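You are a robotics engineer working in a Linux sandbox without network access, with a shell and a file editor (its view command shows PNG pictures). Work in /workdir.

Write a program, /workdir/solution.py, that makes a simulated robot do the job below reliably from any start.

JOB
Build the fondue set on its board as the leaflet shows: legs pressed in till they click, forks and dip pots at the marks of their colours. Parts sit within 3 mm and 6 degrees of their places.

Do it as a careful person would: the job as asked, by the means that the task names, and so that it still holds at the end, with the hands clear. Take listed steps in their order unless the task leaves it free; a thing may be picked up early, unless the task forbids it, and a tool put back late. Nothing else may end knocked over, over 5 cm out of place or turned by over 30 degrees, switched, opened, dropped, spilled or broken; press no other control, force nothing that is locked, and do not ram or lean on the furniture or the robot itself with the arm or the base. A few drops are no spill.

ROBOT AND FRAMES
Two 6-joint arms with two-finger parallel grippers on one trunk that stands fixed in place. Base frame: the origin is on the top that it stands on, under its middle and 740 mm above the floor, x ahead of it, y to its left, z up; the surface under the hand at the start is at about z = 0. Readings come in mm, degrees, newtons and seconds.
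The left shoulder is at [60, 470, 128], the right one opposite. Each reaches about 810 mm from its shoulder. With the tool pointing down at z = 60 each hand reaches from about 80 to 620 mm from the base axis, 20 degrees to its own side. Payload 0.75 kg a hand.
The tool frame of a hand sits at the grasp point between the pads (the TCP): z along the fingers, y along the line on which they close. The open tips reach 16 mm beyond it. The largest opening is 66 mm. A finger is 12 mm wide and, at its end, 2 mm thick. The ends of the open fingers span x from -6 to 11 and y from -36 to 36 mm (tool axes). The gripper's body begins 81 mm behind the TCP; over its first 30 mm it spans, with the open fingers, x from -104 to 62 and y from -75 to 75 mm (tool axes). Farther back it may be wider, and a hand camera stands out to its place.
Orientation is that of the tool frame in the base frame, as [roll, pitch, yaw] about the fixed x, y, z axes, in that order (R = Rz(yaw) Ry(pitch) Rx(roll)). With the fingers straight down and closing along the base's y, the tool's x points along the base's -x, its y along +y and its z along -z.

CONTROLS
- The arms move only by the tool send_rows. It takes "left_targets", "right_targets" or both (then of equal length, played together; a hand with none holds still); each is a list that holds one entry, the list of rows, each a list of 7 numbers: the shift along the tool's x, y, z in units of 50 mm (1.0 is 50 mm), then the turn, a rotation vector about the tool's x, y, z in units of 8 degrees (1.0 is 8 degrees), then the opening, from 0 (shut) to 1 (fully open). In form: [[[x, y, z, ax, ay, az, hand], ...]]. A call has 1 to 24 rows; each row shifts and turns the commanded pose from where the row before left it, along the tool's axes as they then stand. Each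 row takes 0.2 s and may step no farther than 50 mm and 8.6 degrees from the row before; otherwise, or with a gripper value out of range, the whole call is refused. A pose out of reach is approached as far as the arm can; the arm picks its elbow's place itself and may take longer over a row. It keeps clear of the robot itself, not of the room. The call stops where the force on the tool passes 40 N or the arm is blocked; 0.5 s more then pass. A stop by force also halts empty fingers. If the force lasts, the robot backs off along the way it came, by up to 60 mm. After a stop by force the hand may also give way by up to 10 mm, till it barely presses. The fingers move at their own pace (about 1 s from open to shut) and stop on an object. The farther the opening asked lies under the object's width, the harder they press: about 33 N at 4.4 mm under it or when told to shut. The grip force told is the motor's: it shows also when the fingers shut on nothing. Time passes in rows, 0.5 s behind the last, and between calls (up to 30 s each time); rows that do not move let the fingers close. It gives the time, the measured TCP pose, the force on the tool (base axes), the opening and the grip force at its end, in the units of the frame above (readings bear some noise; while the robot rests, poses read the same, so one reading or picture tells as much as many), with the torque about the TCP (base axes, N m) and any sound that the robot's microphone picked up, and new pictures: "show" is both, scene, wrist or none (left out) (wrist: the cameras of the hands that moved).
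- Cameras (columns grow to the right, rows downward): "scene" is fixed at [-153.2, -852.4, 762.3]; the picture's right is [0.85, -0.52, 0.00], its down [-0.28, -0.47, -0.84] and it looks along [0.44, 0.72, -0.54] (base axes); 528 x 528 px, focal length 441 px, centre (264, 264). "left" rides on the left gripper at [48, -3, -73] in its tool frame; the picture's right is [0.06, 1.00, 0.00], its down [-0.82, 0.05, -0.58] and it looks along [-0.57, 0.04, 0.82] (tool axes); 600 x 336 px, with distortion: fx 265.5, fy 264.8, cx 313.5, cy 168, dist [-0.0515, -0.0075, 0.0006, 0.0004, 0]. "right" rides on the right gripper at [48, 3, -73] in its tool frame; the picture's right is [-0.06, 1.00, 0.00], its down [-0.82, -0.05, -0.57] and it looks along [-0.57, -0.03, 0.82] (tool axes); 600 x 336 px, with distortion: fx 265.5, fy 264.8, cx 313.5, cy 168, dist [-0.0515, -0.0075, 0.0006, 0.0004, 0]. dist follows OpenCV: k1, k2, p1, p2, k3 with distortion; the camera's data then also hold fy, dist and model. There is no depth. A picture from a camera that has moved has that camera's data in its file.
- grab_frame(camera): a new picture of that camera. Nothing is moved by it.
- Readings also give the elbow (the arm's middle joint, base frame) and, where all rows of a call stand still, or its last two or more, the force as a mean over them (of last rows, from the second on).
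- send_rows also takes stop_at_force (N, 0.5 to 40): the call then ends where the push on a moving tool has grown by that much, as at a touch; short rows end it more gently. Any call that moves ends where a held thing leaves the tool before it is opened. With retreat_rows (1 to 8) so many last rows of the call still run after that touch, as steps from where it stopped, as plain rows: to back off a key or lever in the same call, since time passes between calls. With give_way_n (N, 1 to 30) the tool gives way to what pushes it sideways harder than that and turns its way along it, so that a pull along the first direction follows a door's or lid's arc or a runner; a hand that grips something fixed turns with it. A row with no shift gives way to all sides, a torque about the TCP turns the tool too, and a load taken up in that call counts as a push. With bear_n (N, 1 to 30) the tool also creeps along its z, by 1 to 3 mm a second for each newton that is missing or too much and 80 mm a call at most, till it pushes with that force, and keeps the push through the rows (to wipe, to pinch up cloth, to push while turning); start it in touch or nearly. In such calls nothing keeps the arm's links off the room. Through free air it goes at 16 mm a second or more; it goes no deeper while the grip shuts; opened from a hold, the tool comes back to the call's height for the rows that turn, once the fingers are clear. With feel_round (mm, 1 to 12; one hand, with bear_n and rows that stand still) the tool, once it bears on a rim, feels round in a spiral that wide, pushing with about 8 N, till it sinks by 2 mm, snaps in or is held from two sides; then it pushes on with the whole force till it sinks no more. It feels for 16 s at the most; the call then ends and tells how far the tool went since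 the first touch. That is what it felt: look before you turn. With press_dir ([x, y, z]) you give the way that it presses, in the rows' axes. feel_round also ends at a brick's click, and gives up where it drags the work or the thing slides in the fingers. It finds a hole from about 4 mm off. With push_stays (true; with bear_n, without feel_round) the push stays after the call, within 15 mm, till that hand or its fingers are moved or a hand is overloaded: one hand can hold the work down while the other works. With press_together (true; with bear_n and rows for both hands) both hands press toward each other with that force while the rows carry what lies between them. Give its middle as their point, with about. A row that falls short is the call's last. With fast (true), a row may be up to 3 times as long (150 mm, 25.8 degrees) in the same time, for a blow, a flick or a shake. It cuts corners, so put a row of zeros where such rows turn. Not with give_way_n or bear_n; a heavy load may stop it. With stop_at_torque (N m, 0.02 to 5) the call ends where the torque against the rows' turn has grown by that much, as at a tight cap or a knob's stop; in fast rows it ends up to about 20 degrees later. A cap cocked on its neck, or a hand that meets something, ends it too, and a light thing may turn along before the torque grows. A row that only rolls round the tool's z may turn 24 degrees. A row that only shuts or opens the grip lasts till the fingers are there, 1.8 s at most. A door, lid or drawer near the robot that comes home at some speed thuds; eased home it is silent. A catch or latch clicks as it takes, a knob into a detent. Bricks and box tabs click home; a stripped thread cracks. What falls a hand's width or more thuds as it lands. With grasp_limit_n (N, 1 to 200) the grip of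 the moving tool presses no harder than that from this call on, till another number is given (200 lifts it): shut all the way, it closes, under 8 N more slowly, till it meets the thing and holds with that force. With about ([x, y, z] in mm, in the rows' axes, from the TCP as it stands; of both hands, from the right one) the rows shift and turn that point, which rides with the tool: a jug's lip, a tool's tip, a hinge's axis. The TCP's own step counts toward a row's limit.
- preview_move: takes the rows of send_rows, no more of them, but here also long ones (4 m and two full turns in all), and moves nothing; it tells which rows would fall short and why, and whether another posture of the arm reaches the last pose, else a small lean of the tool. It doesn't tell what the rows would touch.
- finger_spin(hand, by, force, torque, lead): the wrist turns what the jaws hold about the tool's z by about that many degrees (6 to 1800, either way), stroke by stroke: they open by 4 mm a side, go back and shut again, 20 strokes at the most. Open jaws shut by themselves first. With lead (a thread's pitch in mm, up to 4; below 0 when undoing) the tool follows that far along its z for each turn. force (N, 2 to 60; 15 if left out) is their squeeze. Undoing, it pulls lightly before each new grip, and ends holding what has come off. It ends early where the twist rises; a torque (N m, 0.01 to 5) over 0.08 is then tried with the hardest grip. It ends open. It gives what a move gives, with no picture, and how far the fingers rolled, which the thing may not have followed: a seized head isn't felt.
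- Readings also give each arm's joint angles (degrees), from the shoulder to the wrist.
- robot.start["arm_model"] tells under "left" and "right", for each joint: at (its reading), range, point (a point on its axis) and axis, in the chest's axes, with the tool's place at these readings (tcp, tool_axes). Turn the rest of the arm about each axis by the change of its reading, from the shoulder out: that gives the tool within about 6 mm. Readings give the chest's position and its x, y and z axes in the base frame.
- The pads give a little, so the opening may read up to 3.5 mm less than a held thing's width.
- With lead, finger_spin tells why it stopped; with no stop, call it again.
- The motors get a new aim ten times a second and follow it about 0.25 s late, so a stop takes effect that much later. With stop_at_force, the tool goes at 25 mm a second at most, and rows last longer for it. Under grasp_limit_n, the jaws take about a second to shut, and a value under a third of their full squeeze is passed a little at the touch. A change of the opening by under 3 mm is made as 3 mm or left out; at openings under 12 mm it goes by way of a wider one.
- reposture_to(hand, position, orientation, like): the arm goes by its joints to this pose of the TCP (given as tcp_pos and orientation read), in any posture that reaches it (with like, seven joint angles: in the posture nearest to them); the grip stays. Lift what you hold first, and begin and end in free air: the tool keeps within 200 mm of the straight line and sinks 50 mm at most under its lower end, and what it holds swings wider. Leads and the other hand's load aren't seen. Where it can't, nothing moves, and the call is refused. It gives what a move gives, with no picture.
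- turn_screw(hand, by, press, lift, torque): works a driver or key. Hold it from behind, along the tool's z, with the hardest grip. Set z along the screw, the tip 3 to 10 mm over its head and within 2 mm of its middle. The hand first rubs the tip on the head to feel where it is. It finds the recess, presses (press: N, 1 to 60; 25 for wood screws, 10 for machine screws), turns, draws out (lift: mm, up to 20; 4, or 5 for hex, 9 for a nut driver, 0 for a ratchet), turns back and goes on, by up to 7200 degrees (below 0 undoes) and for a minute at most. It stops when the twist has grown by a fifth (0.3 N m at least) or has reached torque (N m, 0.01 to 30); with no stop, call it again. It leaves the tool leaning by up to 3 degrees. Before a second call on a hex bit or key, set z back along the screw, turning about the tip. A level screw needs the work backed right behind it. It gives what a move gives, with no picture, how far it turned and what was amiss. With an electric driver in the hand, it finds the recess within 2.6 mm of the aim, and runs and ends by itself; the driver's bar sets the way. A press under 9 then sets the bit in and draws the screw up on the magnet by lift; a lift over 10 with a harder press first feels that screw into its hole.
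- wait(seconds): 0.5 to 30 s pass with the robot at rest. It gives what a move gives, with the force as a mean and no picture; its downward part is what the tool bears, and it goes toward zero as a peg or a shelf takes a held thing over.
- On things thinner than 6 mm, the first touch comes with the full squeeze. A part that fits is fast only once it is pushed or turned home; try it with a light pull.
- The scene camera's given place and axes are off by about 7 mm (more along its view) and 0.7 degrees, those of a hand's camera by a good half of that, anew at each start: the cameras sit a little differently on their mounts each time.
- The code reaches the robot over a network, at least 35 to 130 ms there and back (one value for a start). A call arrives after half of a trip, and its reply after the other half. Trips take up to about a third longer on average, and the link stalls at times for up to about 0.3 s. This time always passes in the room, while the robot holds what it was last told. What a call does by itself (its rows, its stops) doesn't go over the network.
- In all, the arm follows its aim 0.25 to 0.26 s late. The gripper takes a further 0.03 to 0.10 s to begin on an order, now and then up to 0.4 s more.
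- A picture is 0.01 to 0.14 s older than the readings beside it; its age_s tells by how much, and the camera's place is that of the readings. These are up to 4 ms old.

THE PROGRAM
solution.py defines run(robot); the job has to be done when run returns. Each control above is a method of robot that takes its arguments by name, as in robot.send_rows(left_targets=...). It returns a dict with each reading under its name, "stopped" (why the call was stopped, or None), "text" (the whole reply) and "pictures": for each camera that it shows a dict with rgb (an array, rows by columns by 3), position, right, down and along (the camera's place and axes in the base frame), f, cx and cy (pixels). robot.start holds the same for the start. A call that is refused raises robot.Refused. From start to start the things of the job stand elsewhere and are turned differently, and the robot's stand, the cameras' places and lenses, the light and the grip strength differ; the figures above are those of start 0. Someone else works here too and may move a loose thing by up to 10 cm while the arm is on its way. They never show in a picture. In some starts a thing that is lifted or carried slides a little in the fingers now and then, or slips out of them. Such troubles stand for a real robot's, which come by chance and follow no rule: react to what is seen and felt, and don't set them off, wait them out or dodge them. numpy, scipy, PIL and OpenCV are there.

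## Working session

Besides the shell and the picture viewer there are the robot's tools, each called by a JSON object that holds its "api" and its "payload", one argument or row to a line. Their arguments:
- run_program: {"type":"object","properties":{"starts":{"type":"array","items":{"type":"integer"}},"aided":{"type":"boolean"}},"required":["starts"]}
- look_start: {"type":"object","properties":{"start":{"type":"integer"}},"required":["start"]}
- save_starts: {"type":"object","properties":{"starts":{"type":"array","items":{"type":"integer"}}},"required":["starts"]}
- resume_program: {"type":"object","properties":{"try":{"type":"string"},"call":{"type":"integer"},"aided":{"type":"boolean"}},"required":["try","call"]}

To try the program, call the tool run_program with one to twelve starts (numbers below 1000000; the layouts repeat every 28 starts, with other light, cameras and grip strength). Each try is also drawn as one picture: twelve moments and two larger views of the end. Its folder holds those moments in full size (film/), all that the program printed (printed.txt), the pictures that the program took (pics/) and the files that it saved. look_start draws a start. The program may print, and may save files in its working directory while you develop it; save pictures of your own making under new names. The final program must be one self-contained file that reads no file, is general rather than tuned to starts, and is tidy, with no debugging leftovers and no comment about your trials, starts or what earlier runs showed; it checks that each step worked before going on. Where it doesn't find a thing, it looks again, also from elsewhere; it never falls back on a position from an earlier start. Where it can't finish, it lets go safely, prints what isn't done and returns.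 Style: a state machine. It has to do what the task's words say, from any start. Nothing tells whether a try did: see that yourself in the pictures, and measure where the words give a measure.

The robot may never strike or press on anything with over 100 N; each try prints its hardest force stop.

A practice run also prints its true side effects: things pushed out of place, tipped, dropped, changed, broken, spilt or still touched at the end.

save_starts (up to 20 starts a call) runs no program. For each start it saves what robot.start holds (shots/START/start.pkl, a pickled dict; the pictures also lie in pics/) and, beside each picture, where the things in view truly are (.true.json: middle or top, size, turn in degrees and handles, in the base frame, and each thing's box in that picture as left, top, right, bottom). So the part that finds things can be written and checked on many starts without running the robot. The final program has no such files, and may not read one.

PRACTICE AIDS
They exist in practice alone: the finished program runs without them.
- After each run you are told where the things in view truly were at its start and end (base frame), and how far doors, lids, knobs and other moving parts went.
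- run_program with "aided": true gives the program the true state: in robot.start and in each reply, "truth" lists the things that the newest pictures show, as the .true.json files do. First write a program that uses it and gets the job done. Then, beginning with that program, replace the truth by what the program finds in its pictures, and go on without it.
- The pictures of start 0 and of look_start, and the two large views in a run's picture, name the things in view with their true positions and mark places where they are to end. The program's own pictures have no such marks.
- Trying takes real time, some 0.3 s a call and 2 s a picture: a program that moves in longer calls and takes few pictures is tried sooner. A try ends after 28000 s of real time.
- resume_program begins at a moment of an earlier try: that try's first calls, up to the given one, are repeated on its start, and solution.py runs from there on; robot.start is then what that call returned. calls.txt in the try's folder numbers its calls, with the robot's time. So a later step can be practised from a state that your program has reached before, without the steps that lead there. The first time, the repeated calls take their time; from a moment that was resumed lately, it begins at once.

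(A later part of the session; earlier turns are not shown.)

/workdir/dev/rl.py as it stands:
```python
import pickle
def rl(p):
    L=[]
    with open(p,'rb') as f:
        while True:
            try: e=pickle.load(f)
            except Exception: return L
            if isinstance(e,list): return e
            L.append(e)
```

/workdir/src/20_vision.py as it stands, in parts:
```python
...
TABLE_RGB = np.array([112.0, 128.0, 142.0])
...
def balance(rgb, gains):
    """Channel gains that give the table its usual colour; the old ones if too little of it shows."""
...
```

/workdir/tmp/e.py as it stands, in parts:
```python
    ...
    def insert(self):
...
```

View /workdir/tmp/a.png

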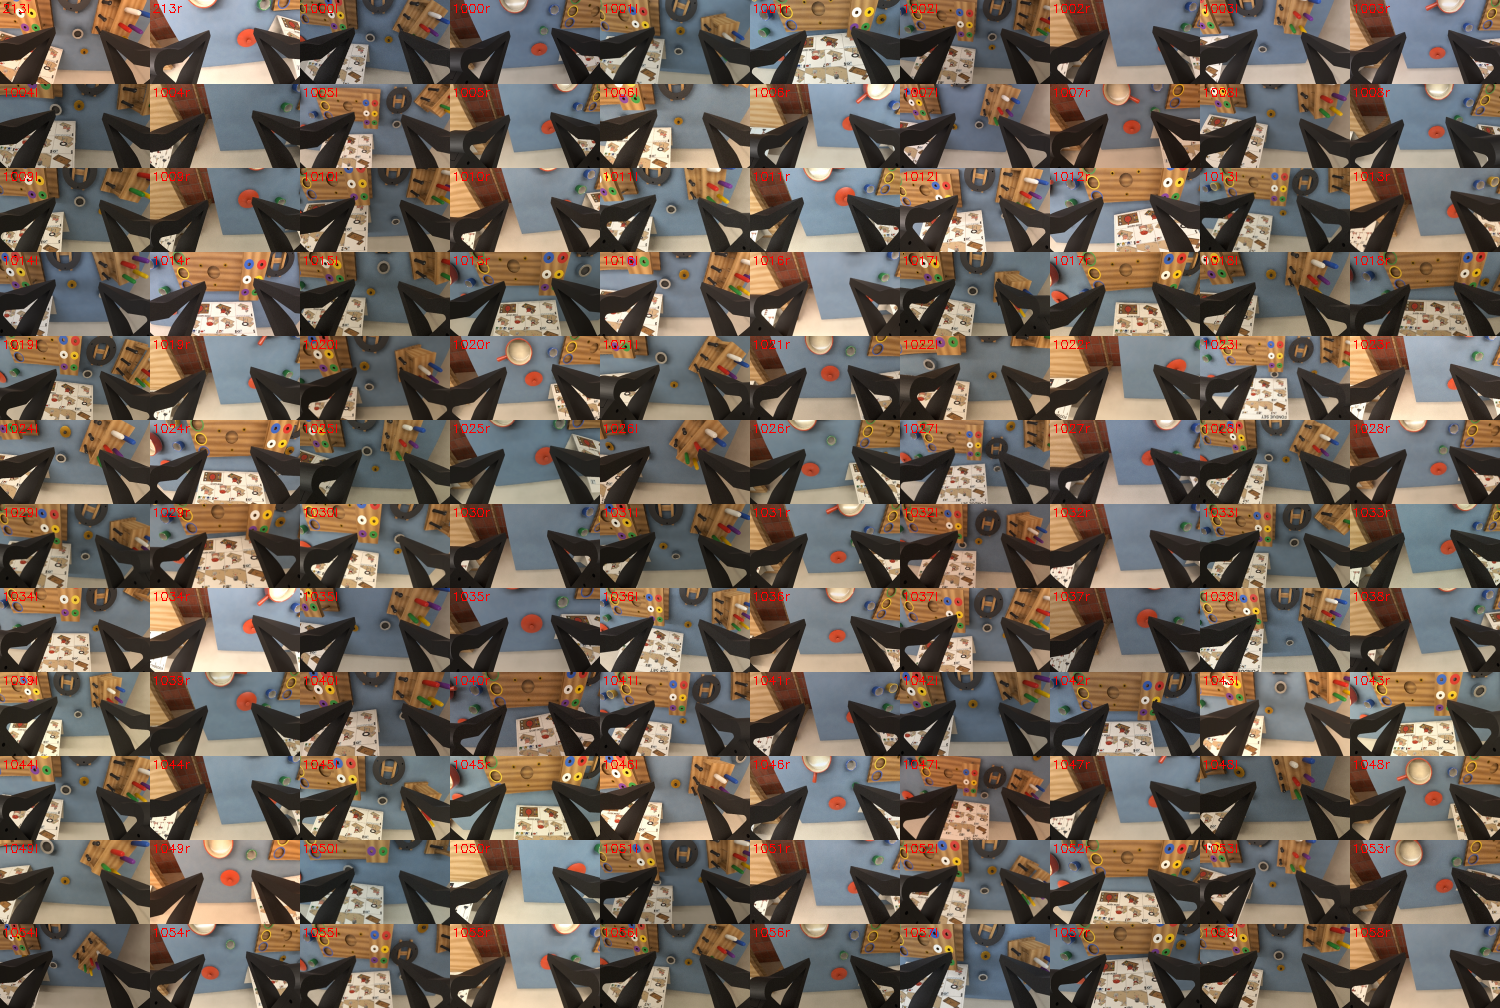

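```bash
cd /workdir && export OMP_NUM_THREADS=1 OPENBLAS_NUM_THREADS=1 && cat > tmp/bal2.py <<'E'
import sys;sys.path.insert(0,'/workdir/dev')
from lib import *
import os
starts=sorted(int(s) for s in os.listdir('shots'))
def first(rgb):
    px=rgb[::3,::3].reshape(-1,3)+1
    px=px[(px[:,1]>45)]
    t=np.log(px[:,2]/px[:,0])
    lo,hi=np.quantile(t,(.8,.92))
    return np.median(px[(t>=lo)&(t<=hi)],0)
out=[]
for s in starts:
    for side in('left','right'):
        rgb=cv2.GaussianBlur(cv2.imread(f'shots/{s}/pics/000_{side}.png')[...,::-1].astype(np.float32),(0,0),.7)
        c=first(rgb);g=TABLE_RGB/c
        px=rgb[::3,::3].reshape(-1,3)
        for k in range(3):
            r,gr,b=(px*g+1).T
            m=(b>1.1*r)&(b<1.5*r)&(gr>65)&(abs(gr/np.sqrt(r*b)-1.02)<.05)
            c2=np.median(px[m],0);g=TABLE_RGB/c2
        old=balance(rgb,np.zeros(3))
        out.append((s,side=='left',*c,*c2,m.mean(),*(old/g)))
o=np.array(out)
br=o[:,7]/o[:,5];gg=o[:,6]/np.sqrt(o[:,5]*o[:,7])
np.set_printoptions(precision=3,suppress=True,linewidth=160)
Q=(0,.02,.1,.5,.9,.98,1)
print('b/r',np.quantile(br,Q));print('g',np.quantile(gg,Q));print('green',np.quantile(o[:,6],Q));print('share',np.quantile(o[:,8],Q))
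print('first b/r over final',np.quantile(o[:,4]/o[:,2]/br,Q),'first g',np.quantile(o[:,3]/o[:,6],Q))
print('old failed',[(int(r[0]),int(r[1])) for r in o if r[9]==0])
ok=o[o[:,9]>0];print('old/new b/r',np.quantile(ok[:,11]/ok[:,9],Q),'old/new g',np.quantile(ok[:,10],Q))
for i in np.r_[np.argsort(br)[:8],np.argsort(-br)[:4],np.argsort(gg)[:3],np.argsort(-gg)[:3],np.argsort(o[:,6])[:4],np.argsort(-o[:,6])[:4]]: print(int(o[i,0]),'LR'[int(1-o[i,1])],o[i,5:8].round(),f'{br[i]:.2f} {gg[i]:.3f} {o[i,8]:.2f}',o[i,9:])
E
python3 tmp/bal2.py
cat > tmp/bal3.py <<'E'
import sys;sys.path.insert(0,'/workdir/dev')
from lib import *
np.set_printoptions(precision=2,suppress=True,linewidth=160)
for run in sys.argv[1:]:
  for side in('left','right'):
    G=[]
    for f in sorted(glob.glob(f'runs/{run}/pics/*_{side}.png')):
        rgb=cv2.GaussianBlur(cv2.imread(f)[...,::-1].astype(np.float32),(0,0),.7);G.append(balance(rgb,np.zeros(3)))
    G=np.array(G);ok=G[G[:,0]>0]
    if len(ok):print(run,side,len(G),len(ok),'g',np.quantile(ok[:,1],(0,.1,.5,.9,1)),'b/r',np.quantile(ok[:,2]/ok[:,0],(0,.1,.5,.9,1)))
E
python3 tmp/bal3.py 033_start208 033_start209 033_start210 033_start211 030_start200 030_start203
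```

```text
b/r [0.95  1.037 1.105 1.182 1.286 1.355 1.523]
g [0.971 0.98  0.995 1.015 1.035 1.047 1.068]
green [ 74.181  84.374  91.355 114.454 144.987 160.944 174.748]
share [0.155 0.185 0.202 0.285 0.344 0.375 0.443]
first b/r over final [0.979 0.99  0.997 1.003 1.007 1.012 1.015] first g [0.976 0.989 0.999 1.022 1.046 1.082 1.144]
old failed [(21, 0), (213, 1), (1007, 0), (1022, 1), (1032, 1), (1043, 1), (1046, 1), (1047, 1), (1049, 0)]
old/new b/r [0.965 0.993 0.997 1.    1.    1.002 1.003] old/new g [0.804 0.983 0.991 0.999 1.    1.002 1.014]
1049 R [152. 148. 145.] 0.95 0.997 0.34 [0. 0. 0.]
1047 L [101.  98. 100.] 0.99 0.978 0.23 [0. 0. 0.]
213 L [122. 120. 121.] 1.00 0.986 0.25 [0. 0. 0.]
1032 L [88. 87. 90.] 1.02 0.979 0.23 [0. 0. 0.]
1007 R [107. 107. 112.] 1.05 0.980 0.31 [0. 0. 0.]
1022 L [106. 111. 111.] 1.05 1.019 0.36 [0. 0. 0.]
1043 L [129. 134. 136.] 1.05 1.012 0.30 [0. 0. 0.]
1046 L [122. 128. 131.] 1.07 1.008 0.26 [0. 0. 0.]
8 R [116. 153. 176.] 1.52 1.068 0.32 [1.001 1.001 1.001]
26 R [ 81. 101. 117.] 1.44 1.035 0.28 [1.    1.    1.001]
1057 L [ 87. 103. 120.] 1.39 1.007 0.25 [1.001 1.002 1.004]
1001 R [103. 123. 140.] 1.36 1.018 0.17 [1.012 1.01  1.009]
1007 L [ 96. 105. 121.] 1.25 0.971 0.28 [0.998 0.998 0.998]
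1014 R [127. 137. 155.] 1.22 0.974 0.19 [0.994 0.991 0.991]
1047 L [101.  98. 100.] 0.99 0.978 0.23 [0. 0. 0.]
8 R [116. 153. 176.] 1.52 1.068 0.32 [1.001 1.001 1.001]
1033 R [108. 129. 139.] 1.29 1.056 0.33 [1.    1.001 1.   ]
1045 R [131. 147. 149.] 1.13 1.051 0.23 [0.998 0.998 0.997]
11 L [66. 74. 81.] 1.22 1.017 0.19 [0.985 0.986 0.986]
1002 L [76. 83. 91.] 1.19 0.996 0.19 [0.995 0.996 0.994]
1040 L [77. 83. 89.] 1.15 1.004 0.22 [0.996 0.995 0.994]
1010 L [77. 84. 88.] 1.15 1.018 0.19 [0.994 0.994 0.991]
213 R [162. 175. 191.] 1.18 0.994 0.38 [0.999 0.999 0.999]
1034 R [158. 170. 185.] 1.17 0.999 0.29 [1.    1.    0.999]
15 R [149. 166. 189.] 1.26 0.991 0.33 [1. 1. 1.]
1023 R [154. 164. 175.] 1.13 1.003 0.34 [0.999 0.999 0.999]
033_start208 left 185 183 g [0.75 0.86 1.02 1.2  1.46] b/r [1.   1.01 1.02 1.06 1.08]
033_start208 right 102 102 g [0.84 0.88 1.   1.12 1.2 ] b/r [1.07 1.08 1.09 1.11 1.12]
033_start209 left 163 159 g [0.94 1.02 1.25 1.41 1.5 ] b/r [1.02 1.03 1.04 1.06 1.08]
033_start209 right 124 124 g [1.06 1.11 1.21 1.36 1.53] b/r [0.97 0.98 0.99 1.   1.02]
033_start210 left 229 224 g [0.78 0.86 1.01 1.16 1.26] b/r [0.9  0.91 0.92 0.95 0.96]
033_start210 right 60 60 g [0.96 1.01 1.13 1.26 1.31] b/r [1.01 1.01 1.02 1.03 1.04]
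033_start211 left 202 175 g [0.89 0.99 1.22 1.37 1.51] b/r [1.1  1.11 1.13 1.16 1.16]
033_start211 right 75 75 g [0.84 0.89 1.01 1.13 1.19] b/r [1.04 1.05 1.06 1.07 1.08]
030_start200 left 167 145 g [0.6  0.65 0.74 1.04 1.19] b/r [1.05 1.06 1.1  1.11 1.13]
030_start200 right 126 113 g [0.74 0.79 0.85 0.91 0.99] b/r [1.14 1.14 1.15 1.16 1.16]
030_start203 left 180 159 g [0.79 0.9  1.02 1.24 1.38] b/r [1.05 1.08 1.09 1.12 1.13]
030_start203 right 158 144 g [0.8  0.98 1.11 1.19 1.42] b/r [1.05 1.06 1.07 1.08 1.12]
```

```bash
cd /workdir && sed -n 1,170p src/40_arm.py; cat dev/trace.py; cat dev/lib.py
```

```text
# ---------------------------------------------------------------- one arm

JOINT_NOISE = rad([0.04, 0.04, 0.04, 0.08, 0.08, 0.08])
JOINT_DRIFT = rad([0.12, 0.12, 0.12, 0.3, 0.3, 0.3])
LEAST_STEP = rad(0.15)
STIFFNESS = 1000 * np.array([100, 206, 330, 100, 120, 30])   # N mm per radian
HARDEST_PUSH = 35.0


class Halted(Exception):
    """A move didn't run to its end."""


class OutOfReach(Halted):
    """The arm can't get there, though it has touched nothing."""


class Arm:
    """Moves by joint angles, making up for friction, and knows where its tool truly is."""

    def __init__(self, robot, side):
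        self.robot, self.side = robot, side
        self.shoulder = pose(np.add(robot.start["chest position"], (60, 470 if side == "left" else -470, 0)))
        self.base = shifted(self.shoulder, -300 * EX)
        self.offsets, self.drift = np.zeros((2, 6))
        self.doubt = np.diag(JOINT_DRIFT ** 2)
        self.heard = []
        self.read(robot.start)
        self.aim, self.wanted, self.looked_from = np.tile(self.q, (3, 1))
        self.way, self.extra_lag, self.lesson = np.ones(6, int), np.zeros((2, 6)), 0
        self.opening, self.gains = FULL_GAP, np.ones(3)
        self.told_mount = inverse(forward(self.q)[0]) @ self.told_eye(robot.start["pictures"][side])
        self.mount, self.told_changes = self.told_mount, []

    def told_eye(self, picture):
        axes = Rotation.from_matrix(np.column_stack([picture[key] for key in ("right", "down", "along")]))
        return inverse(self.shoulder) @ pose(picture["position"], axes.as_matrix())

    def read(self, reply):
        self.reply = reply
        q = rad(np.delete(self.reading("joint angles"), 2)) * ((-1, 1, 1, -1, 1, -1) if self.side == "left" else 1)
        tool, jacobian = forward(q)
        miss = self.reading("tcp_pos") - (self.shoulder @ tool)[:3, 3]
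        self.q = q + np.linalg.lstsq(jacobian[:3], miss, rcond=0.05)[0]
        self.gap = float(self.reading("finger_gap"))
        self.heard += [line for line in reply["text"].splitlines() if line.startswith("heard")]

    def reading(self, name):
        return np.array(self.reply[f"{self.side}_{name}"], float)

    def tool_at(self, q):
        return self.base @ forward(q + self.offsets + self.drift)[0]

    @property
    def tool(self):
        return self.tool_at(self.q)

    @property
    def solids(self):
        """A box round the arm as it stands."""
        plane = self.base @ upright(0, 0, 0, self.q[0])
        reach, _, height = apply(inverse(plane), self.tool[:3, 3])
        return carried([box(-150, reach + 105, -85, 85, height - 25, 400)], plane)

    def joints_for(self, tool):
        return backward(inverse(self.base) @ tool) - self.offsets - self.drift

    def jacobian(self, point=(0, 0, 0)):
        """In the board's axes, for a point that rides with the tool."""
        jacobian = np.kron(np.eye(2), self.base[:3, :3]) @ forward(self.q + self.offsets + self.drift)[1]
        jacobian[:3] += np.cross(jacobian[3:].T, self.tool[:3, :3] @ point).T
        return jacobian

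    def lag(self, q):
        """How far the aim has to lie beyond q for each joint to get there in its present way."""
        sag = 0.005 * max(wrist_radius(q), 150)
        usual = rad([[-0.08, -sag, -0.8, -0.12, -0.15, -0.12], [0.08, -0.1, -0.3, 0.12, 0.15, 0.12]])
        return (usual + self.extra_lag)[self.way, np.arange(6)]

    def send(self, rows):
        """Plays rows of shift (mm), turn (radians) and the present opening."""
        for first in range(0, len(rows), 24):
            scaled = [[*(row[:3] / 50).tolist(), *(deg(row[3:]) / 8).tolist(), self.opening / FULL_GAP]
                      for row in rows[first:first + 24]]
            self.read(self.robot.send_rows(**{f"{self.side}_targets": [scaled]}))
            trace("send", self, rows=len(scaled), options={})  #D
            if self.reply["stopped"]:
                reason = self.reply["stopped"]
                self.retake_aim()
                raise Halted(reason)

    def retake_aim(self):
        """Puts the commanded pose where the arm is, so that it is known again."""
        position, orientation = self.reading("tcp_pos"), self.reading("orientation")
        with suppress(self.robot.Refused):
            self.read(self.robot.reposture_to(hand=self.side, position=position.tolist(),
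                                              orientation=orientation.tolist(),
                                              like=self.reading("joint angles").tolist()))
        axes = Rotation.from_euler("xyz", orientation, degrees=True).as_matrix()
        self.aim, self.lesson = backward(inverse(self.shoulder) @ pose(position, axes)), 0
        trace("retake", self)  #D

    def follow(self, path, free=True):
        """Runs through joint angles, one row each. What is missed in free air is made up next time."""
        missed = np.clip(self.wanted - self.q, -0.03, 0.03)
        self.extra_lag = np.clip(self.extra_lag + self.lesson * missed, -0.05, 0.05)
        at, run, rows = self.q.copy(), np.zeros(6), []
        for goal, ahead in zip(path, [*path[1:], path[-1]]):
            moving = abs(ahead - at) > LEAST_STEP
            way = np.where(moving, ahead > at, self.way)
            run = run * (way == self.way) + moving * abs(ahead - at)
            self.way, at = way, np.where(moving, ahead, at)
            aim = goal + self.lag(goal)
            rows += rows_between(self.aim, aim)
            self.aim = aim
        self.wanted = path[-1]
        self.lesson = free * (run > rad(0.8)) * np.where(self.way == [[0], [1]], 0.5, 0.25)
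        self.send(rows + [np.zeros(6)] * 2)
        trace("follow", self, at=self.wanted, moved=run > 0, free=free)  #D
        if free and abs(self.wanted - self.q).max() > rad(4):
            self.retake_aim()
            raise OutOfReach("the arm fell short")

    def sweep(self, corners):
        """Runs smoothly through joint angles that may lie far apart."""
        dense = np.vstack([np.linspace(a, b, 12, endpoint=False) for a, b in zip([self.q, *corners], corners)]
                          + [corners[-1]])
        tools = [forward(q)[0] for q in dense]
        steps = [twist_between(a, b) for a, b in zip(tools, tools[1:])]
        rows = np.cumsum([0] + [max(norm(step[:3]) / 32, deg(norm(step[3:])) / 6, deg(abs(change).max()) / 7, 1e-6)
                                for step, change in zip(steps, np.diff(dense, axis=0))])
        count = int(rows[-1]) + 4
        pace = np.minimum(np.minimum(np.arange(1, count + 1), np.arange(count, 0, -1)), 4)
        marks = np.cumsum(pace) / pace.sum() * rows[-1]
        self.follow(np.column_stack([np.interp(marks, rows, angles) for angles in dense.T]))

    def line(self, start, goal, step):
        twist = twist_between(start, goal)
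        count = int(max(norm(twist[:3]) / step, deg(norm(twist[3:])) / 3)) + 1
        return [self.joints_for(nudged(start, share * twist)) for share in np.linspace(0, 1, count + 1)]

    def straight(self, goal, step=8.0, free=True):
        """Moves the tool along a line, `step` mm a row."""
        self.follow(self.line(self.tool, goal, step), free)

    def run_up(self, goal, back):
        """Comes to a pose from some way back. The joints stick on short moves, but repeat such a run well."""
        start = shifted(goal, back)
        self.follow(self.line(self.tool, start, 8) + self.line(start, goal, 6))
        self.lesson = 0.6

    def steer(self, aim):
        rows, self.aim = rows_between(self.aim, aim), aim
        self.send([row / 2 for row in rows for _ in range(2)] + [np.zeros(6)] * 2)

    @property
    def clicked(self):
        return any("snap" in line or "click" in line for line in self.heard)

    def press_down(self):
        """Presses ever harder till it clicks, and eases off. Each joint is loaded by its share, so that
        the tool keeps its place."""
        start, resting, jacobian = self.tool, self.aim, self.jacobian()
        for _ in range(16):
            astray = twist_between(start, self.tool)
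            trace("push", self, astray=astray * np.r_[1, 1, 1, 57.3, 57.3, 57.3], f=self.reading("force"), gap=self.gap)  #D
            if self.clicked or astray[2] < -9 or norm(self.reading("force")) > HARDEST_PUSH:
                break


# ---- dev only
import pickle as _pk, time as _tm, base64 as _b64, copy as _cp
_LAST = [{}]; _LOG = open('log.pkl', 'wb'); _CALLS = [0]; _T = [0.0]; _VIEWS = {}; _TXT = open('trace.txt', 'w')
np.set_printoptions(precision=2, suppress=True, linewidth=250)
def _vid(v):
    if not hasattr(v, 'vid'): v.vid = len(_VIEWS); _VIEWS[v.vid] = 1
    return v.vid
def _s(x):
    if isinstance(x, Fit): return f'[{x.frame[:3,3]} r{deg(turn_vector(x.frame[:3,:3]))} m{x.matched} s{x.share:.2f}]'
    if isinstance(x, np.ndarray) and x.shape == (4, 4): return f'[{x[:3,3]} r{deg(turn_vector(x[:3,:3]))}]'
    if isinstance(x, float): return f'{x:.2f}'
    return str(x)
def _snap(job):
    d = {k: v for k, v in vars(job).items() if k not in ('robot', 'arms', 'scene', 'views', 'part', 'transfer', 'view')}
    d['arms'] = [{k: v for k, v in vars(a).items() if k not in ('robot', 'reply', 'heard')} for a in job.arms]
    d['parts'] = [dict({k: v for k, v in vars(p).items() if k not in ('kind', 'seat', 'stored')}, pin=p.kind is LEG_PIN) for p in job.scene.parts]
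    d['scene'] = {k: [vars(s) for s in v] for k, v in dict(job.scene.fixtures, surroundings=job.scene.surroundings).items() if k != 'board'}
    if getattr(job, 'part', None): d['part'] = job.scene.parts.index(job.part)
    if getattr(job, 'transfer', None): d['transfer'] = dict(vars(job.transfer), arm=job.arms.index(job.transfer.arm))
    return _pk.dumps(d)
def _restore(job, blob):
    d = _pk.loads(blob)
    for a, e in zip(job.arms, d.pop('arms')): vars(a).update(e)
    for p, e in zip(job.scene.parts, d.pop('parts')):
        if e.pop('pin', 0): p.kind = LEG_PIN
        vars(p).update(e)
    sc = {k: [Solid(**s) for s in v] for k, v in d.pop('scene').items()}; job.scene.surroundings = sc.pop('surroundings'); job.scene.fixtures.update(sc)
    if 'part' in d: d['part'] = job.scene.parts[d['part']]
    if 'transfer' in d: d['transfer'] = Transfer(**dict(d['transfer'], arm=job.arms[d['transfer']['arm']]))
    vars(job).update(d)
def trace(name, arm, **k):
    e = dict(name=name, call=_CALLS[0], t=_T[0], side=arm and arm.side); txt = None
    if arm is not None: e.update(q=arm.q.copy(), aim=arm.aim.copy(), tool=arm.tool, gap=arm.gap, way=arm.way.copy(), drift=arm.drift.copy(), mount=arm.mount)
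    if name == 'state':
        job = k.pop('job'); e['snap'] = _snap(job); k['state'] = k['state'].name; txt = f"===== {k['state']} {getattr(getattr(job, 'part', None), 'name', '')} cpu {_tm.process_time():.0f}"; e['part'] = getattr(getattr(job, 'part', None), 'name', '')
    if name == 'send':
        r = arm.reply; extra = [l for l in r['text'].split('\n') if not l.startswith(('left', 'right', 'chest', 't:', 'stops so'))]; e['force'] = arm.reading('force'); e['torque'] = arm.reading('ft_torque'); e['gf'] = arm.reading('grasp_force'); e['text'] = extra
        txt = f"send {k} {r['stopped']} {extra} tcp {arm.tool[:3,3]} F {e['force']} gap {arm.gap}" if extra or r['stopped'] or k['options'] or norm(e['force']) > 25 else ''
    if name == 'follow': txt = f"  follow {arm.tool[:3,3]} dq {deg(k['at']-arm.q)} way {''.join('-+'[w] if m else '.' for w, m in zip(arm.way, k['moved']))} F {arm.reading('force')}"
    if name == 'look':
        v = k['view']; e['pic'] = dict(k.pop('pic')); e['gains'] = v.gains; e['truth'] = _LAST[0].get('truth'); txt = ''
        e['pic']['rgb'] = cv2.imencode('.png', e['pic']['rgb'])[1]
    if name == 'calib': txt = f"calib {k['x'][:3]} {deg(k['x'][3:11])} {k['x'][11:14]} {deg(k['x'][14:])} rms {np.sqrt(np.mean(k['res'][17:]**2)):.2f}"
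    if name == 'correct': txt = f"correct v{_vid(k['view'])} m{k['fit'].matched} s{k['fit'].share:.2f} {twist_between(k['tool'], inverse(k['fit'].frame) @ k['tool']) * np.r_[1,1,1,57.3,57.3,57.3]} drift {deg(arm.drift)}"
    if name == 'settled': txt = f"settled {k['miss'][:3]} {deg(k['miss'][3:])} tries {k['tries']}"
    if 'view' in k: e['eye'] = k['view'].eye; k['view'] = _vid(k['view'])
    if 'views' in k: e['eyes'] = [v.eye for v in k['views']]; k['views'] = [_vid(v) for v in k['views']]
    if 'masks' in k: e['masks'] = [np.packbits(m) for m in k.pop('masks')]
    if txt is None: txt = name + ' ' + ' '.join(f'{a}={_s(b)}' for a, b in k.items())
    if txt: _TXT.write(f"{_CALLS[0]} {_T[0]:.0f} {(e['side'] or ' ')[0]} {txt}\n"); _TXT.flush()
    e.update({a: (dict(vars(b), share=b.share) if isinstance(b, Fit) else b) for a, b in k.items()}); _pk.dump(e, _LOG); _LOG.flush()
class _Robot:
    def __init__(s, r): s.r = r; s.start = r.start; s.Refused = r.Refused
    def __getattr__(s, n):
        def f(**k):
            _CALLS[0] += 1; r = getattr(s.r, n)(**k); _T[0] = r.get('t', _T[0]); _LAST[0] = r; return r
        return f
_run = run
def run(robot):
    try:
        r = _Robot(robot)
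        if 'RESUME' in globals():
            job = Job.__new__(Job); st = dict(robot.start); r.start = dict(st, pictures=RESUME[3]); Job.__init__(job, r); _restore(job, _b64.b64decode(RESUME[1])); _CALLS[0] = RESUME[2]
            if 'experiment' in globals(): experiment(job)
            else: job.run(State[RESUME[0]])
        elif 'experiment' in globals(): experiment(Job(r))
        else: _run(r)
    except Exception:
        import traceback; _TXT.write(traceback.format_exc()); print(traceback.format_exc()[-900:])
    finally:
        import resource; _TXT.write(f'rss {resource.getrusage(0).ru_maxrss // 1000} MB cpu {_tm.process_time():.0f}\n'); _TXT.flush()
import glob,pickle,sys,os
from rl import rl
for f in sorted(glob.glob('/workdir/src/*.py')):
    if os.environ.get('UPTO') and os.path.basename(f)[:2]>os.environ['UPTO']: continue
    exec(compile(open(f).read(),f,'exec'),globals())
np.set_printoptions(precision=2,suppress=True,linewidth=200)
PIC=dict(f=265.5,fy=264.8,cx=313.5,cy=168.,dist=np.array([-0.0515,-0.0075,0.0006,0.0004,0]))
def v6():
    V=pickle.load(open('/workdir/tmp/v6.pkl','rb'));out={};g=np.ones(3)
    for i,e in V.items():
        v=View(dict(PIC,rgb=e['rgb']),pose(e['t']-[0,0,1.5],e['R'].T),g);g=v.gains;v.mount=pose(e['mp'],e['mR'].T);v.gap=e['gap'];v.fit=e['fit'];out[i]=v
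    return out
def mont(ims,cols,f='/workdir/tmp/a.png'):
    H=max(i.shape[0] for i in ims);W=max(i.shape[1] for i in ims)
    ims=[np.pad(i,((0,H-i.shape[0]),(0,W-i.shape[1]),(0,0))) for i in ims]
    while len(ims)%cols: ims.append(np.zeros_like(ims[0]))
    cv2.imwrite(f,np.vstack([np.hstack(ims[j:j+cols]) for j in range(0,len(ims),cols)]))
def draw(v,items,sc=2,box=None,label='',mask=None):
    """items: [(edges,frame)]; box: half size in px around the first item"""
    im=np.clip(v.rgb,0,255).astype(np.uint8)[...,::-1].copy()
    if mask is not None: im[mask>0]=im[mask>0]*.6+np.array([60,0,60])
    im=cv2.resize(im,None,fx=sc,fy=sc,interpolation=cv2.INTER_CUBIC);c=None
    for edges,fr in items:
        P=[e.trace(apply(inverse(fr),v.eye[:3,3]))[0] for e in edges] if not isinstance(edges,np.ndarray) else [edges]
        U=(v.project(apply(fr,np.vstack(P)))+.5)*sc-.5
        if c is None: c=(U.min(0)+U.max(0))/2
        for u in U: cv2.circle(im,tuple(int(round(x)) for x in u),1,(0,255,0),-1)
    if box: im=cv2.getRectSubPix(im,(int(2*box*sc),int(2*box*sc)),(float(np.clip(c[0],0,599*sc)),float(np.clip(c[1],0,335*sc))))
    im=im[::-1,::-1].copy();cv2.putText(im,str(label),(4,14),0,.45,(0,255,255),1);return im
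def hide(v):
    T=v.eye@inverse(v.mount);v.hidden=v.cover([apply(T,h) for h in finger_hulls(v.gap)],3)
def trace(*a,**k): pass
def load(run,ids=None):
    L=rl(f'/workdir/runs/{run}/log.pkl');V={}
    for e in L:
        if e["name"]=="look" and (ids is None or e["view"] in ids):
            v=View(dict(e['pic'],rgb=cv2.imdecode(e['pic']['rgb'],1)),e['eye'],e['gains']);v.mount=e['mount'];v.gap=e['gap'];v.e=e;hide(v);V[e['view']]=v
    return L,V
def campose(p): return pose(p['position'],Rotation.from_matrix(np.column_stack([p[k] for k in ('right','down','along')])).as_matrix())
```

```bash
cd /workdir && sed -n 130,500p src/70_job.py
```

```text
        arm.correct(view, self.scene.solids())
        axes, pinch = np.kron(np.eye(2), level(arm.tool)[:3, :3]), apply(arm.tool, part.kind.pads)
        expected, hinge = arm.tool @ self.held, arm.tool[:3, 0 if part.kind.pinch[0] else 1]
        off_mark = part.kind.off_mark and norm((expected - part.seat)[:2, 3]) > 100
        edges = part.kind.off_mark if off_mark else part.kind.edges
        sights = [(view, self.scene.mask(view, expected, part.kind, part), edges)]
        windows = (8, 6, 4, 2.5, 2) if just_gripped and off_mark else (4, 2.5, 2)

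        def fitted(prior, down=0, swing=0):
            guess = shifted(swung(expected, pinch, rad(swing) * hinge), -down * EZ)
            return fit_outline(sights, guess, axes @ prior @ axes.T, pinch, windows, floor_under(guess))

        def merit(fit):
            change = twist_between(pose(pinch), fit.frame @ inverse(expected) @ pose(pinch))
            return fit.score - 0.4 * (norm(change[:3]) + deg(norm(change[3:])))
        fit = fitted(GRIPPED if just_gripped else UNMOVED)
        hangs_free = part.kind.stem and not (touching or self.transfer.entered)
        changes = product([SLID], SLIDES, [0]) if hangs_free else product([SWUNG], SLIDES, SWINGS)
        slid = fit if just_gripped else max((fitted(*change) for change in changes), key=merit)
        trace("held", arm, change=twist_between(self.held, inverse(arm.tool) @ fit.frame) * np.r_[1, 1, 1, 57.3, 57.3, 57.3], slid=twist_between(self.held, inverse(arm.tool) @ slid.frame) * np.r_[1, 1, 1, 57.3, 57.3, 57.3], scores=np.array([fit.score, slid.score, fit.share, slid.share]), took=merit(slid) > 1.1 * fit.score + 2.5, at=fit.frame[:3, 3], view=view)  #D
        if merit(slid) > 1.1 * fit.score + 2.5:
            fit = slid
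        trace("fit", None, part=part.name, views=[view], masks=[sights[0][1]], guess=expected, fit=fit)  #D
        if fit.matched > 7 and fit.share > 0.35:
            self.held = inverse(arm.tool) @ fit.frame
        part.frame = arm.tool @ self.held

    def look_from_afar(self, frame):
        """Fits the part from farther up, where the fingers hide less of it, such as the pot's handle."""
        arm, part = self.arm, self.part
        for side in rad([0, 180, 90, 270]):
            target = apply(level(frame), polar(side, 70 if part.kind is POT else 10) + part.kind.pinch[1] * EZ)
            candidates = viewpoints(arm, target, 260 if part.kind is POT else 200, self.scene.obstacles(), (0, -12, 12))
            stations = most_varied(candidates, 1 if part.kind is POT else 1 + round(deg(side) / 90))
            for view in self.views_from(arm, stations[-1:]):
                fit = self.scene.resting(part, [view], frame)
                if fit.good and part.kind is not POT:
                    return fit
                seen, turned = handle_search([view], fit.frame) if fit.good else (False, None)
                if seen:
                    return self.scene.resting(part, [view], turned)
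        return None

    def holding(self):
        width = self.part.kind.width
        return self.held is not None and max(width - 5, width / 2) < self.arm.gap < width + 4

    def failed(self, reason):
        self.part.failures += 1
        print(f"Trouble with the {self.part.name}: {reason}.")
        trace("failed", None, part=self.part.name, reason=reason)  #D

    @property
    def target(self):
        """The held part's goal or, after a jam, the next place beside it. The ring is tried turned."""
        forwards, sideways = 3 * self.part.kind.play * np.array(FEELERS[self.transfer.jams])
        goal, axes = self.transfer.goal, level(self.arm.tool)[:3, :3]
        if self.part.kind is RING:
            return nudged(goal, np.r_[axes @ (0, sideways, 0), rad(forwards) * EZ])
        return shifted(goal, axes @ (forwards, sideways, 0))

    def tool_for(self, height):
        """The tool's pose that has the held part so high above its target."""
        return shifted(self.target, height * EZ) @ inverse(self.held)

    def put_back(self):
        self.transfer = replace(self.transfer, goal=self.transfer.origin, final=False)
        return State.LIFT

    def let_go(self):
        arm, part = self.arm, self.part
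        if self.held is not None:
            part.frame, self.held = arm.tool @ self.held, None
        part.clicked = part.kind in (LEG, LEG_PIN) and (part.clicked or self.transfer.final and arm.clicked)
        arm.grip(part.kind.opening)
        if arm.tool[2, 3] < 230:
            arm.straight(backed_off(arm.tool))

    def set_down(self):
        """Lowers the held part onto whatever lies under it."""
        arm = self.arm
        path = arm.line(arm.tool, shifted(arm.tool, -arm.tool[2, 3] * EZ), 3)
        room = room_around(arm, path, arm.gap, self.scene.obstacles(self.part), self.load).min(1)
        arm.follow(path[:np.argmax(room < 1) + 1], free=False)

    # ------------------------------------------------------------ states

    def calibrate(self):
        for arm in sorted(self.arms, key=lambda arm: -abs(arm.q[0])):
            arm.retake_aim()
            arm.sweep([overlook(arm, -10, 230)])
        for arm in self.arms:
            arm.send([np.zeros(6)])
            calibration = Calibration(arm)
            for station in FIRST_LOOKS:
                arm.sweep([overlook(arm, *station)])
                if calibration.add() and len(calibration.sightings) > 1:
                    break
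            if not calibration.sightings:
                print(f"The {arm.side} arm's camera didn't find the board.")
                return State.FINISH
            around = carried(ROBOT, arm.base @ inverse(arm.shoulder)) + BOARD + UNKNOWN_ROOM
            target = np.array([0, 90, 70] if arm.side == "left" else [0, -90, 20])
            candidates = [q for distance in (280, 340, 400)
                          for q in viewpoints(arm, target, distance, around, (0, 12, -12, 25))]
            for q in sorted(most_varied(candidates, 6), key=lambda q: q[5]):
                arm.sweep(plan_path(arm, q, FULL_GAP, around) or [arm.q])
                calibration.add()
            self.views += calibration.finish()
            arm.sweep(plan_path(arm, overlook(arm, -10, 230), FULL_GAP, around) or [arm.q])
        left, right = (arm.base[:2, 3] for arm in self.arms)
        heading = np.arctan2(right[0] - left[0], left[1] - right[1])
        self.scene.surroundings = carried(ROBOT, upright(*(left + right) / 2, 0, heading) @ upright(-60, 0))
        return State.SURVEY

    def survey(self):
        """Looks over the table, from more and more places, till all is found."""
        for arm in self.arms:
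            self.park(arm)
            arm.grip(FULL_GAP)
        for stations in SURVEY_ROUNDS:
            for arm in self.arms:
                for station in stations:
                    arm.sweep([overlook(arm, *station)])
                    self.views.append(arm.look())
                arm.sweep([overlook(arm, -10, 230)])
            if self.scene.find_all(self.views):
                break
        self.views = []
        return State.CHOOSE

    def choose(self):
        self.part = next((part for part in self.scene.parts if not part.placed), None)
        return State.INSPECT if self.part is None else State.PLAN

    def search(self):
        """Looks for the part round where it was last, from several sides."""
        part, views = self.part, []
        last, part.frame = part.frame, None
        if last is None:
            return State.PLAN
        arm = self.nearest(last)
        candidates = viewpoints(arm, (*last[:2, 3], 40 + part.kind.hangs), 330, self.scene.obstacles())
        for view in self.views_from(arm, most_varied(candidates, 4)):
            views.append(view)
            self.scene.find_near(part, views, last)
            if part.frame is not None and (len(views) > 1 or not part.handled):
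                break
        if part.frame is not None or part.clicked:
            part.settle(part.frame)
        return State.CHOOSE

    def plan(self):
        part = self.part
        part.moves += 1
        if part.failures > MOST_FAILURES or part.moves > MOST_MOVES:
            return State.FINISH
        if part.frame is None:
            part.failures += 3
            self.views = []
            return State.SURVEY
        transfer = plan_transfer(self.arms, part, self.scene.obstacles(part))
        if transfer is None:
            print(f"No way to handle the {part.name}.")
            return State.FINISH
        self.transfer = transfer
        return State.APPROACH

    def approach(self):
        arm, part = self.arm, self.part
        arm.heard = []
        self.park(self.other(arm))
        arm.retake_aim()
        if part.kind is POT:
            fit = self.look_from_afar(part.frame)
            if not fit:
                return State.SEARCH
            part.frame = fit.frame if part.handled else level(fit.frame, part.frame[2, 3])
            self.transfer = plan_transfer(self.arms, part, self.scene.obstacles(part)) or self.transfer
            if self.arm is not arm:
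                return State.PLAN
        arm.grip(part.kind.opening)
        self.travel(arm, arm.joints_for(backed_off(part.frame @ self.transfer.grasp)))
        self.views = []
        return State.GRASP

    def grasp(self):
        """Closes in on the part in two steps, looking before each, and grips it."""
        arm, part, kind = self.arm, self.part, self.part.kind
        for distance in (34, 9 * (kind is LEG_PIN)):
            fit = self.observe()
            if not fit:
                self.failed("not where it was")
                return State.SEARCH
            moved = (fit.frame - part.frame)[:3, 3] * (1, 1, 0)
            part.frame = shifted(part.frame, moved)
            if norm(moved) > 8:
                return State.PLAN if part.handled else State.SEARCH
            tool = backed_off(fit.frame @ self.transfer.grasp, distance)
            arm.straight(tool)
        for _ in range(3):
            miss = apply(inverse(tool) @ arm.tool, kind.pads) - kind.pads
            trace("graspmiss", arm, miss=miss)  #D
            if (abs(miss) < (1.5, 1, 2)).all():
                break
            arm.run_up(tool, -14 * tool[:3, 2])
        part.handled = True
        if kind is LEG_PIN:
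            arm.straight(fit.frame @ self.transfer.grasp, 4, free=False)
            return State.PRESS
        close = self.scene.fit(part, [self.look(arm)], fit.frame, CLOSE_BY, apply(arm.tool, kind.pads), (6, 4, 2.5, 2))
        self.transfer.origin = close.frame if close.good else fit.frame
        trace("gripping", arm, miss=apply(inverse(tool) @ arm.tool, kind.pads) - kind.pads, close=(close.frame - fit.frame)[:3, 3] @ arm.tool[:3, :3], good=close.good)  #D
        self.held = inverse(arm.tool) @ self.transfer.origin
        self.held[1, 3] -= apply(self.held @ self.transfer.grasp, kind.pads)[1]
        arm.grip(0)
        self.observe_held(just_gripped=True)
        return State.LIFT

    def lift(self):
        """Raises the part clear of the place that it is at."""
        part, transfer = self.part, self.transfer
        transfer.entered = transfer.jams = 0
        place = min(transfer.origin, transfer.goal, part.seat, key=lambda frame: norm((frame - part.frame)[:2, 3]))
        height = max(place[2, 3] + part.kind.sink + HOVER, part.frame[2, 3])
        self.arm.straight(level(part.frame, height) @ inverse(self.held))
        self.observe_held()
        return State.CARRY

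    def carry(self):
        self.travel(self.arm, self.arm.joints_for(self.tool_for(self.part.kind.sink + HOVER)))
        self.observe_held()
        return State.ALIGN

    def align(self):
        """Lines up what enters the goal next, just above it."""
        kind, transfer = self.part.kind, self.transfer
        entry = kind.entries[transfer.entered]
        for attempt in range(7):
            self.arm.run_up(self.tool_for(entry + 8), (HOVER - 8) * EZ)
            self.observe_held()
            miss = apply(self.part.frame - self.target, (kind.sink - entry) * EZ)
            trace("aligned", self.arm, miss=miss)  #D
            if norm(miss[:2]) < kind.play * (1 + 0.2 * attempt):
                break
        return State.LOWER

    def lower(self):
        part, transfer = self.part, self.transfer
        entry = part.kind.entries[transfer.entered]
        last = entry == part.kind.entries[-1]
        height = 0 if last else entry - 12
        self.arm.straight(self.tool_for(height), 4, free=False)
        self.observe_held(touching=True)
        miss = apply(part.frame - transfer.goal, (part.kind.sink - entry) * EZ)
        trace("lowered", self.arm, miss=miss)  #D
        if miss[2] < height + 3.3:
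            transfer.entered, transfer.jams = transfer.entered + 1, 0
            return State.RELEASE if last else State.ALIGN
        transfer.jams += 1
        trace("jam", None, part=part.name, jams=transfer.jams)  #D
        outside = part.kind.hangs and not transfer.entered
        if transfer.jams < (len(FEELERS) if outside else 6):
            return State.SIGHT if outside and part.kind.stem else State.ALIGN
        self.failed("it doesn't go down")
        if transfer.entered or transfer.goal is transfer.origin and not part.kind.hangs:
            return State.RELEASE
        return State.FINISH if part.failures > MOST_FAILURES else self.put_back()

    def sight(self):
        """Lets the other arm's camera see from the side how far a jammed fork has swung in the fingers."""
        arm, helper, part = self.arm, self.other(self.arm), self.part
        arm.straight(self.tool_for(part.kind.sink + HOVER))
        self.observe_held()
        pinch, hinge = apply(arm.tool, part.kind.pads), arm.tool[:3, 1]
        middle = (pinch + part.frame[:3, 3]) / 2

        def sideways(q):
            ray = middle - (helper.tool_at(q) @ helper.mount)[:3, 3]
            return abs(ray @ hinge) / norm(ray)
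        stations = viewpoints(helper, middle, 250, self.scene.obstacles() + arm.solids, (30, 45, 15))
        trace("stations", helper, n=len(stations), side=np.round(sorted(map(sideways, stations))[::-1][:5], 2))  #D
        for view in self.views_from(helper, sorted(stations, key=sideways)[-1:]):
            hand = [apply(arm.tool, hull) for hull in (*finger_points(arm.gap), GRIPPER_BODY)]
            sights = [(view, view.cover(hand), [*part.kind.edges, *part.kind.stem])]
            axes = np.kron(np.eye(2), level(arm.tool)[:3, :3])
            fits = [fit_outline(sights, swung(part.frame, pinch, rad(swing) * hinge), axes @ SIGHTED @ axes.T, pinch,
                                (4, 2.5, 2)) for swing in np.arange(-24, 25, 1.5)]
            fit = max(fits, key=lambda fit: fit.score)
            was, now = part.frame[:3, 3] - pinch, fit.frame[:3, 3] - pinch
            angle = np.arctan2(np.cross(was, now) @ hinge, was @ now)
            trace("fit", None, part=part.name, views=[view], masks=[sights[0][1]], guess=part.frame, fit=fit)  #D
            trace("sighted", helper, view=view, fit=fit, angle=deg(angle), scores=np.round([f.score for f in fits]).astype(int))  #D
            if fit.good:
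                self.held = inverse(arm.tool) @ swung(part.frame, pinch, angle * hinge)
        return State.ALIGN

    def press(self):
        self.arm.grip(0)
        self.arm.press_down()
        return State.RELEASE

    def release(self):
        self.let_go()
        return State.VERIFY

    def verify(self):
        part, kind, transfer = self.part, self.part.kind, self.transfer
        fit = self.scene.resting(part, [self.look(self.arm)], transfer.goal)
        if kind is POT or not fit.good:
            fit = self.look_from_afar(fit.frame if fit.good else transfer.goal)
        if not fit and not part.clicked:
            self.failed("not seen at its place")
            return State.SEARCH
        trace("verify", None, part=part.name, miss=np.r_[apply(fit.frame - transfer.goal, kind.pinch[1] * EZ), deg(twist_between(transfer.goal, fit.frame)[3:])] if fit else np.zeros(6), heard=self.arm.heard)  #D
        part.settle(fit.frame if fit else part.seat)
        if transfer.final and not part.placed and part.kind is kind:
            self.failed("not seated")
        return State.CHOOSE

    def inspect(self):
        """Looks at the finished set. What seems to have left its seat is looked for and done again."""
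        self.inspections += 1
        for word in ("fork", "lid", "dip pot") if self.inspections <= MOST_INSPECTIONS else ():
            group = [part for part in self.scene.parts if part.name.endswith(word)]
            middle = np.mean([apply(part.seat, part.kind.pinch[1] * EZ) for part in group], 0)
            arm = self.nearest(pose(middle))
            for view in self.views_from(arm, viewpoints(arm, middle, 240, self.scene.obstacles())[:1]):
                for part in group:
                    fit = self.scene.resting(part, [view], part.seat)
                    trace("inspect", None, part=part.name, fit=fit, miss=apply(fit.frame - part.seat, part.kind.pinch[1] * EZ))  #D
                    if fit.shown > 25 and not (fit.share > 0.35 and part.sits_at(fit.frame, 4)):
                        self.part, part.placed = part, False
                        return State.SEARCH
        return State.FINISH

    def recover(self):
        """After a stop: goes on if the part is still held, and else backs off and looks for it."""
        self.stops += 1
        if self.stops > MOST_STOPS:
            return State.FINISH
        if self.part is None or self.transfer is None:
            return State.CHOOSE if self.scene.surroundings else State.CALIBRATE
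        self.failed("stopped")
        if self.holding():
            self.observe_held()
            return State.LIFT if self.part.failures % 3 else self.put_back()
        self.let_go()
        return State.SEARCH

    def finish(self):
        for part in self.scene.parts:
            if not part.placed:
                print(f"Not done: the {part.name} isn't in its place.")
        if self.part is not None and not self.part.placed and self.held is None and self.part.failures < 99:  #D
            i = self.scene.parts.index(self.part); self.part.failures = 99  #D
            for p in self.scene.parts[i:max(i + 1, 8)]: p.placed = True  #D
            self.inspections = 9; return State.CHOOSE  #D
        if self.held is not None:
            with suppress(Halted):
                self.set_down()
            self.let_go()
        for arm in self.arms:
            with suppress(Halted):
                self.park(arm)


def run(robot):
    Job(robot).run()
```

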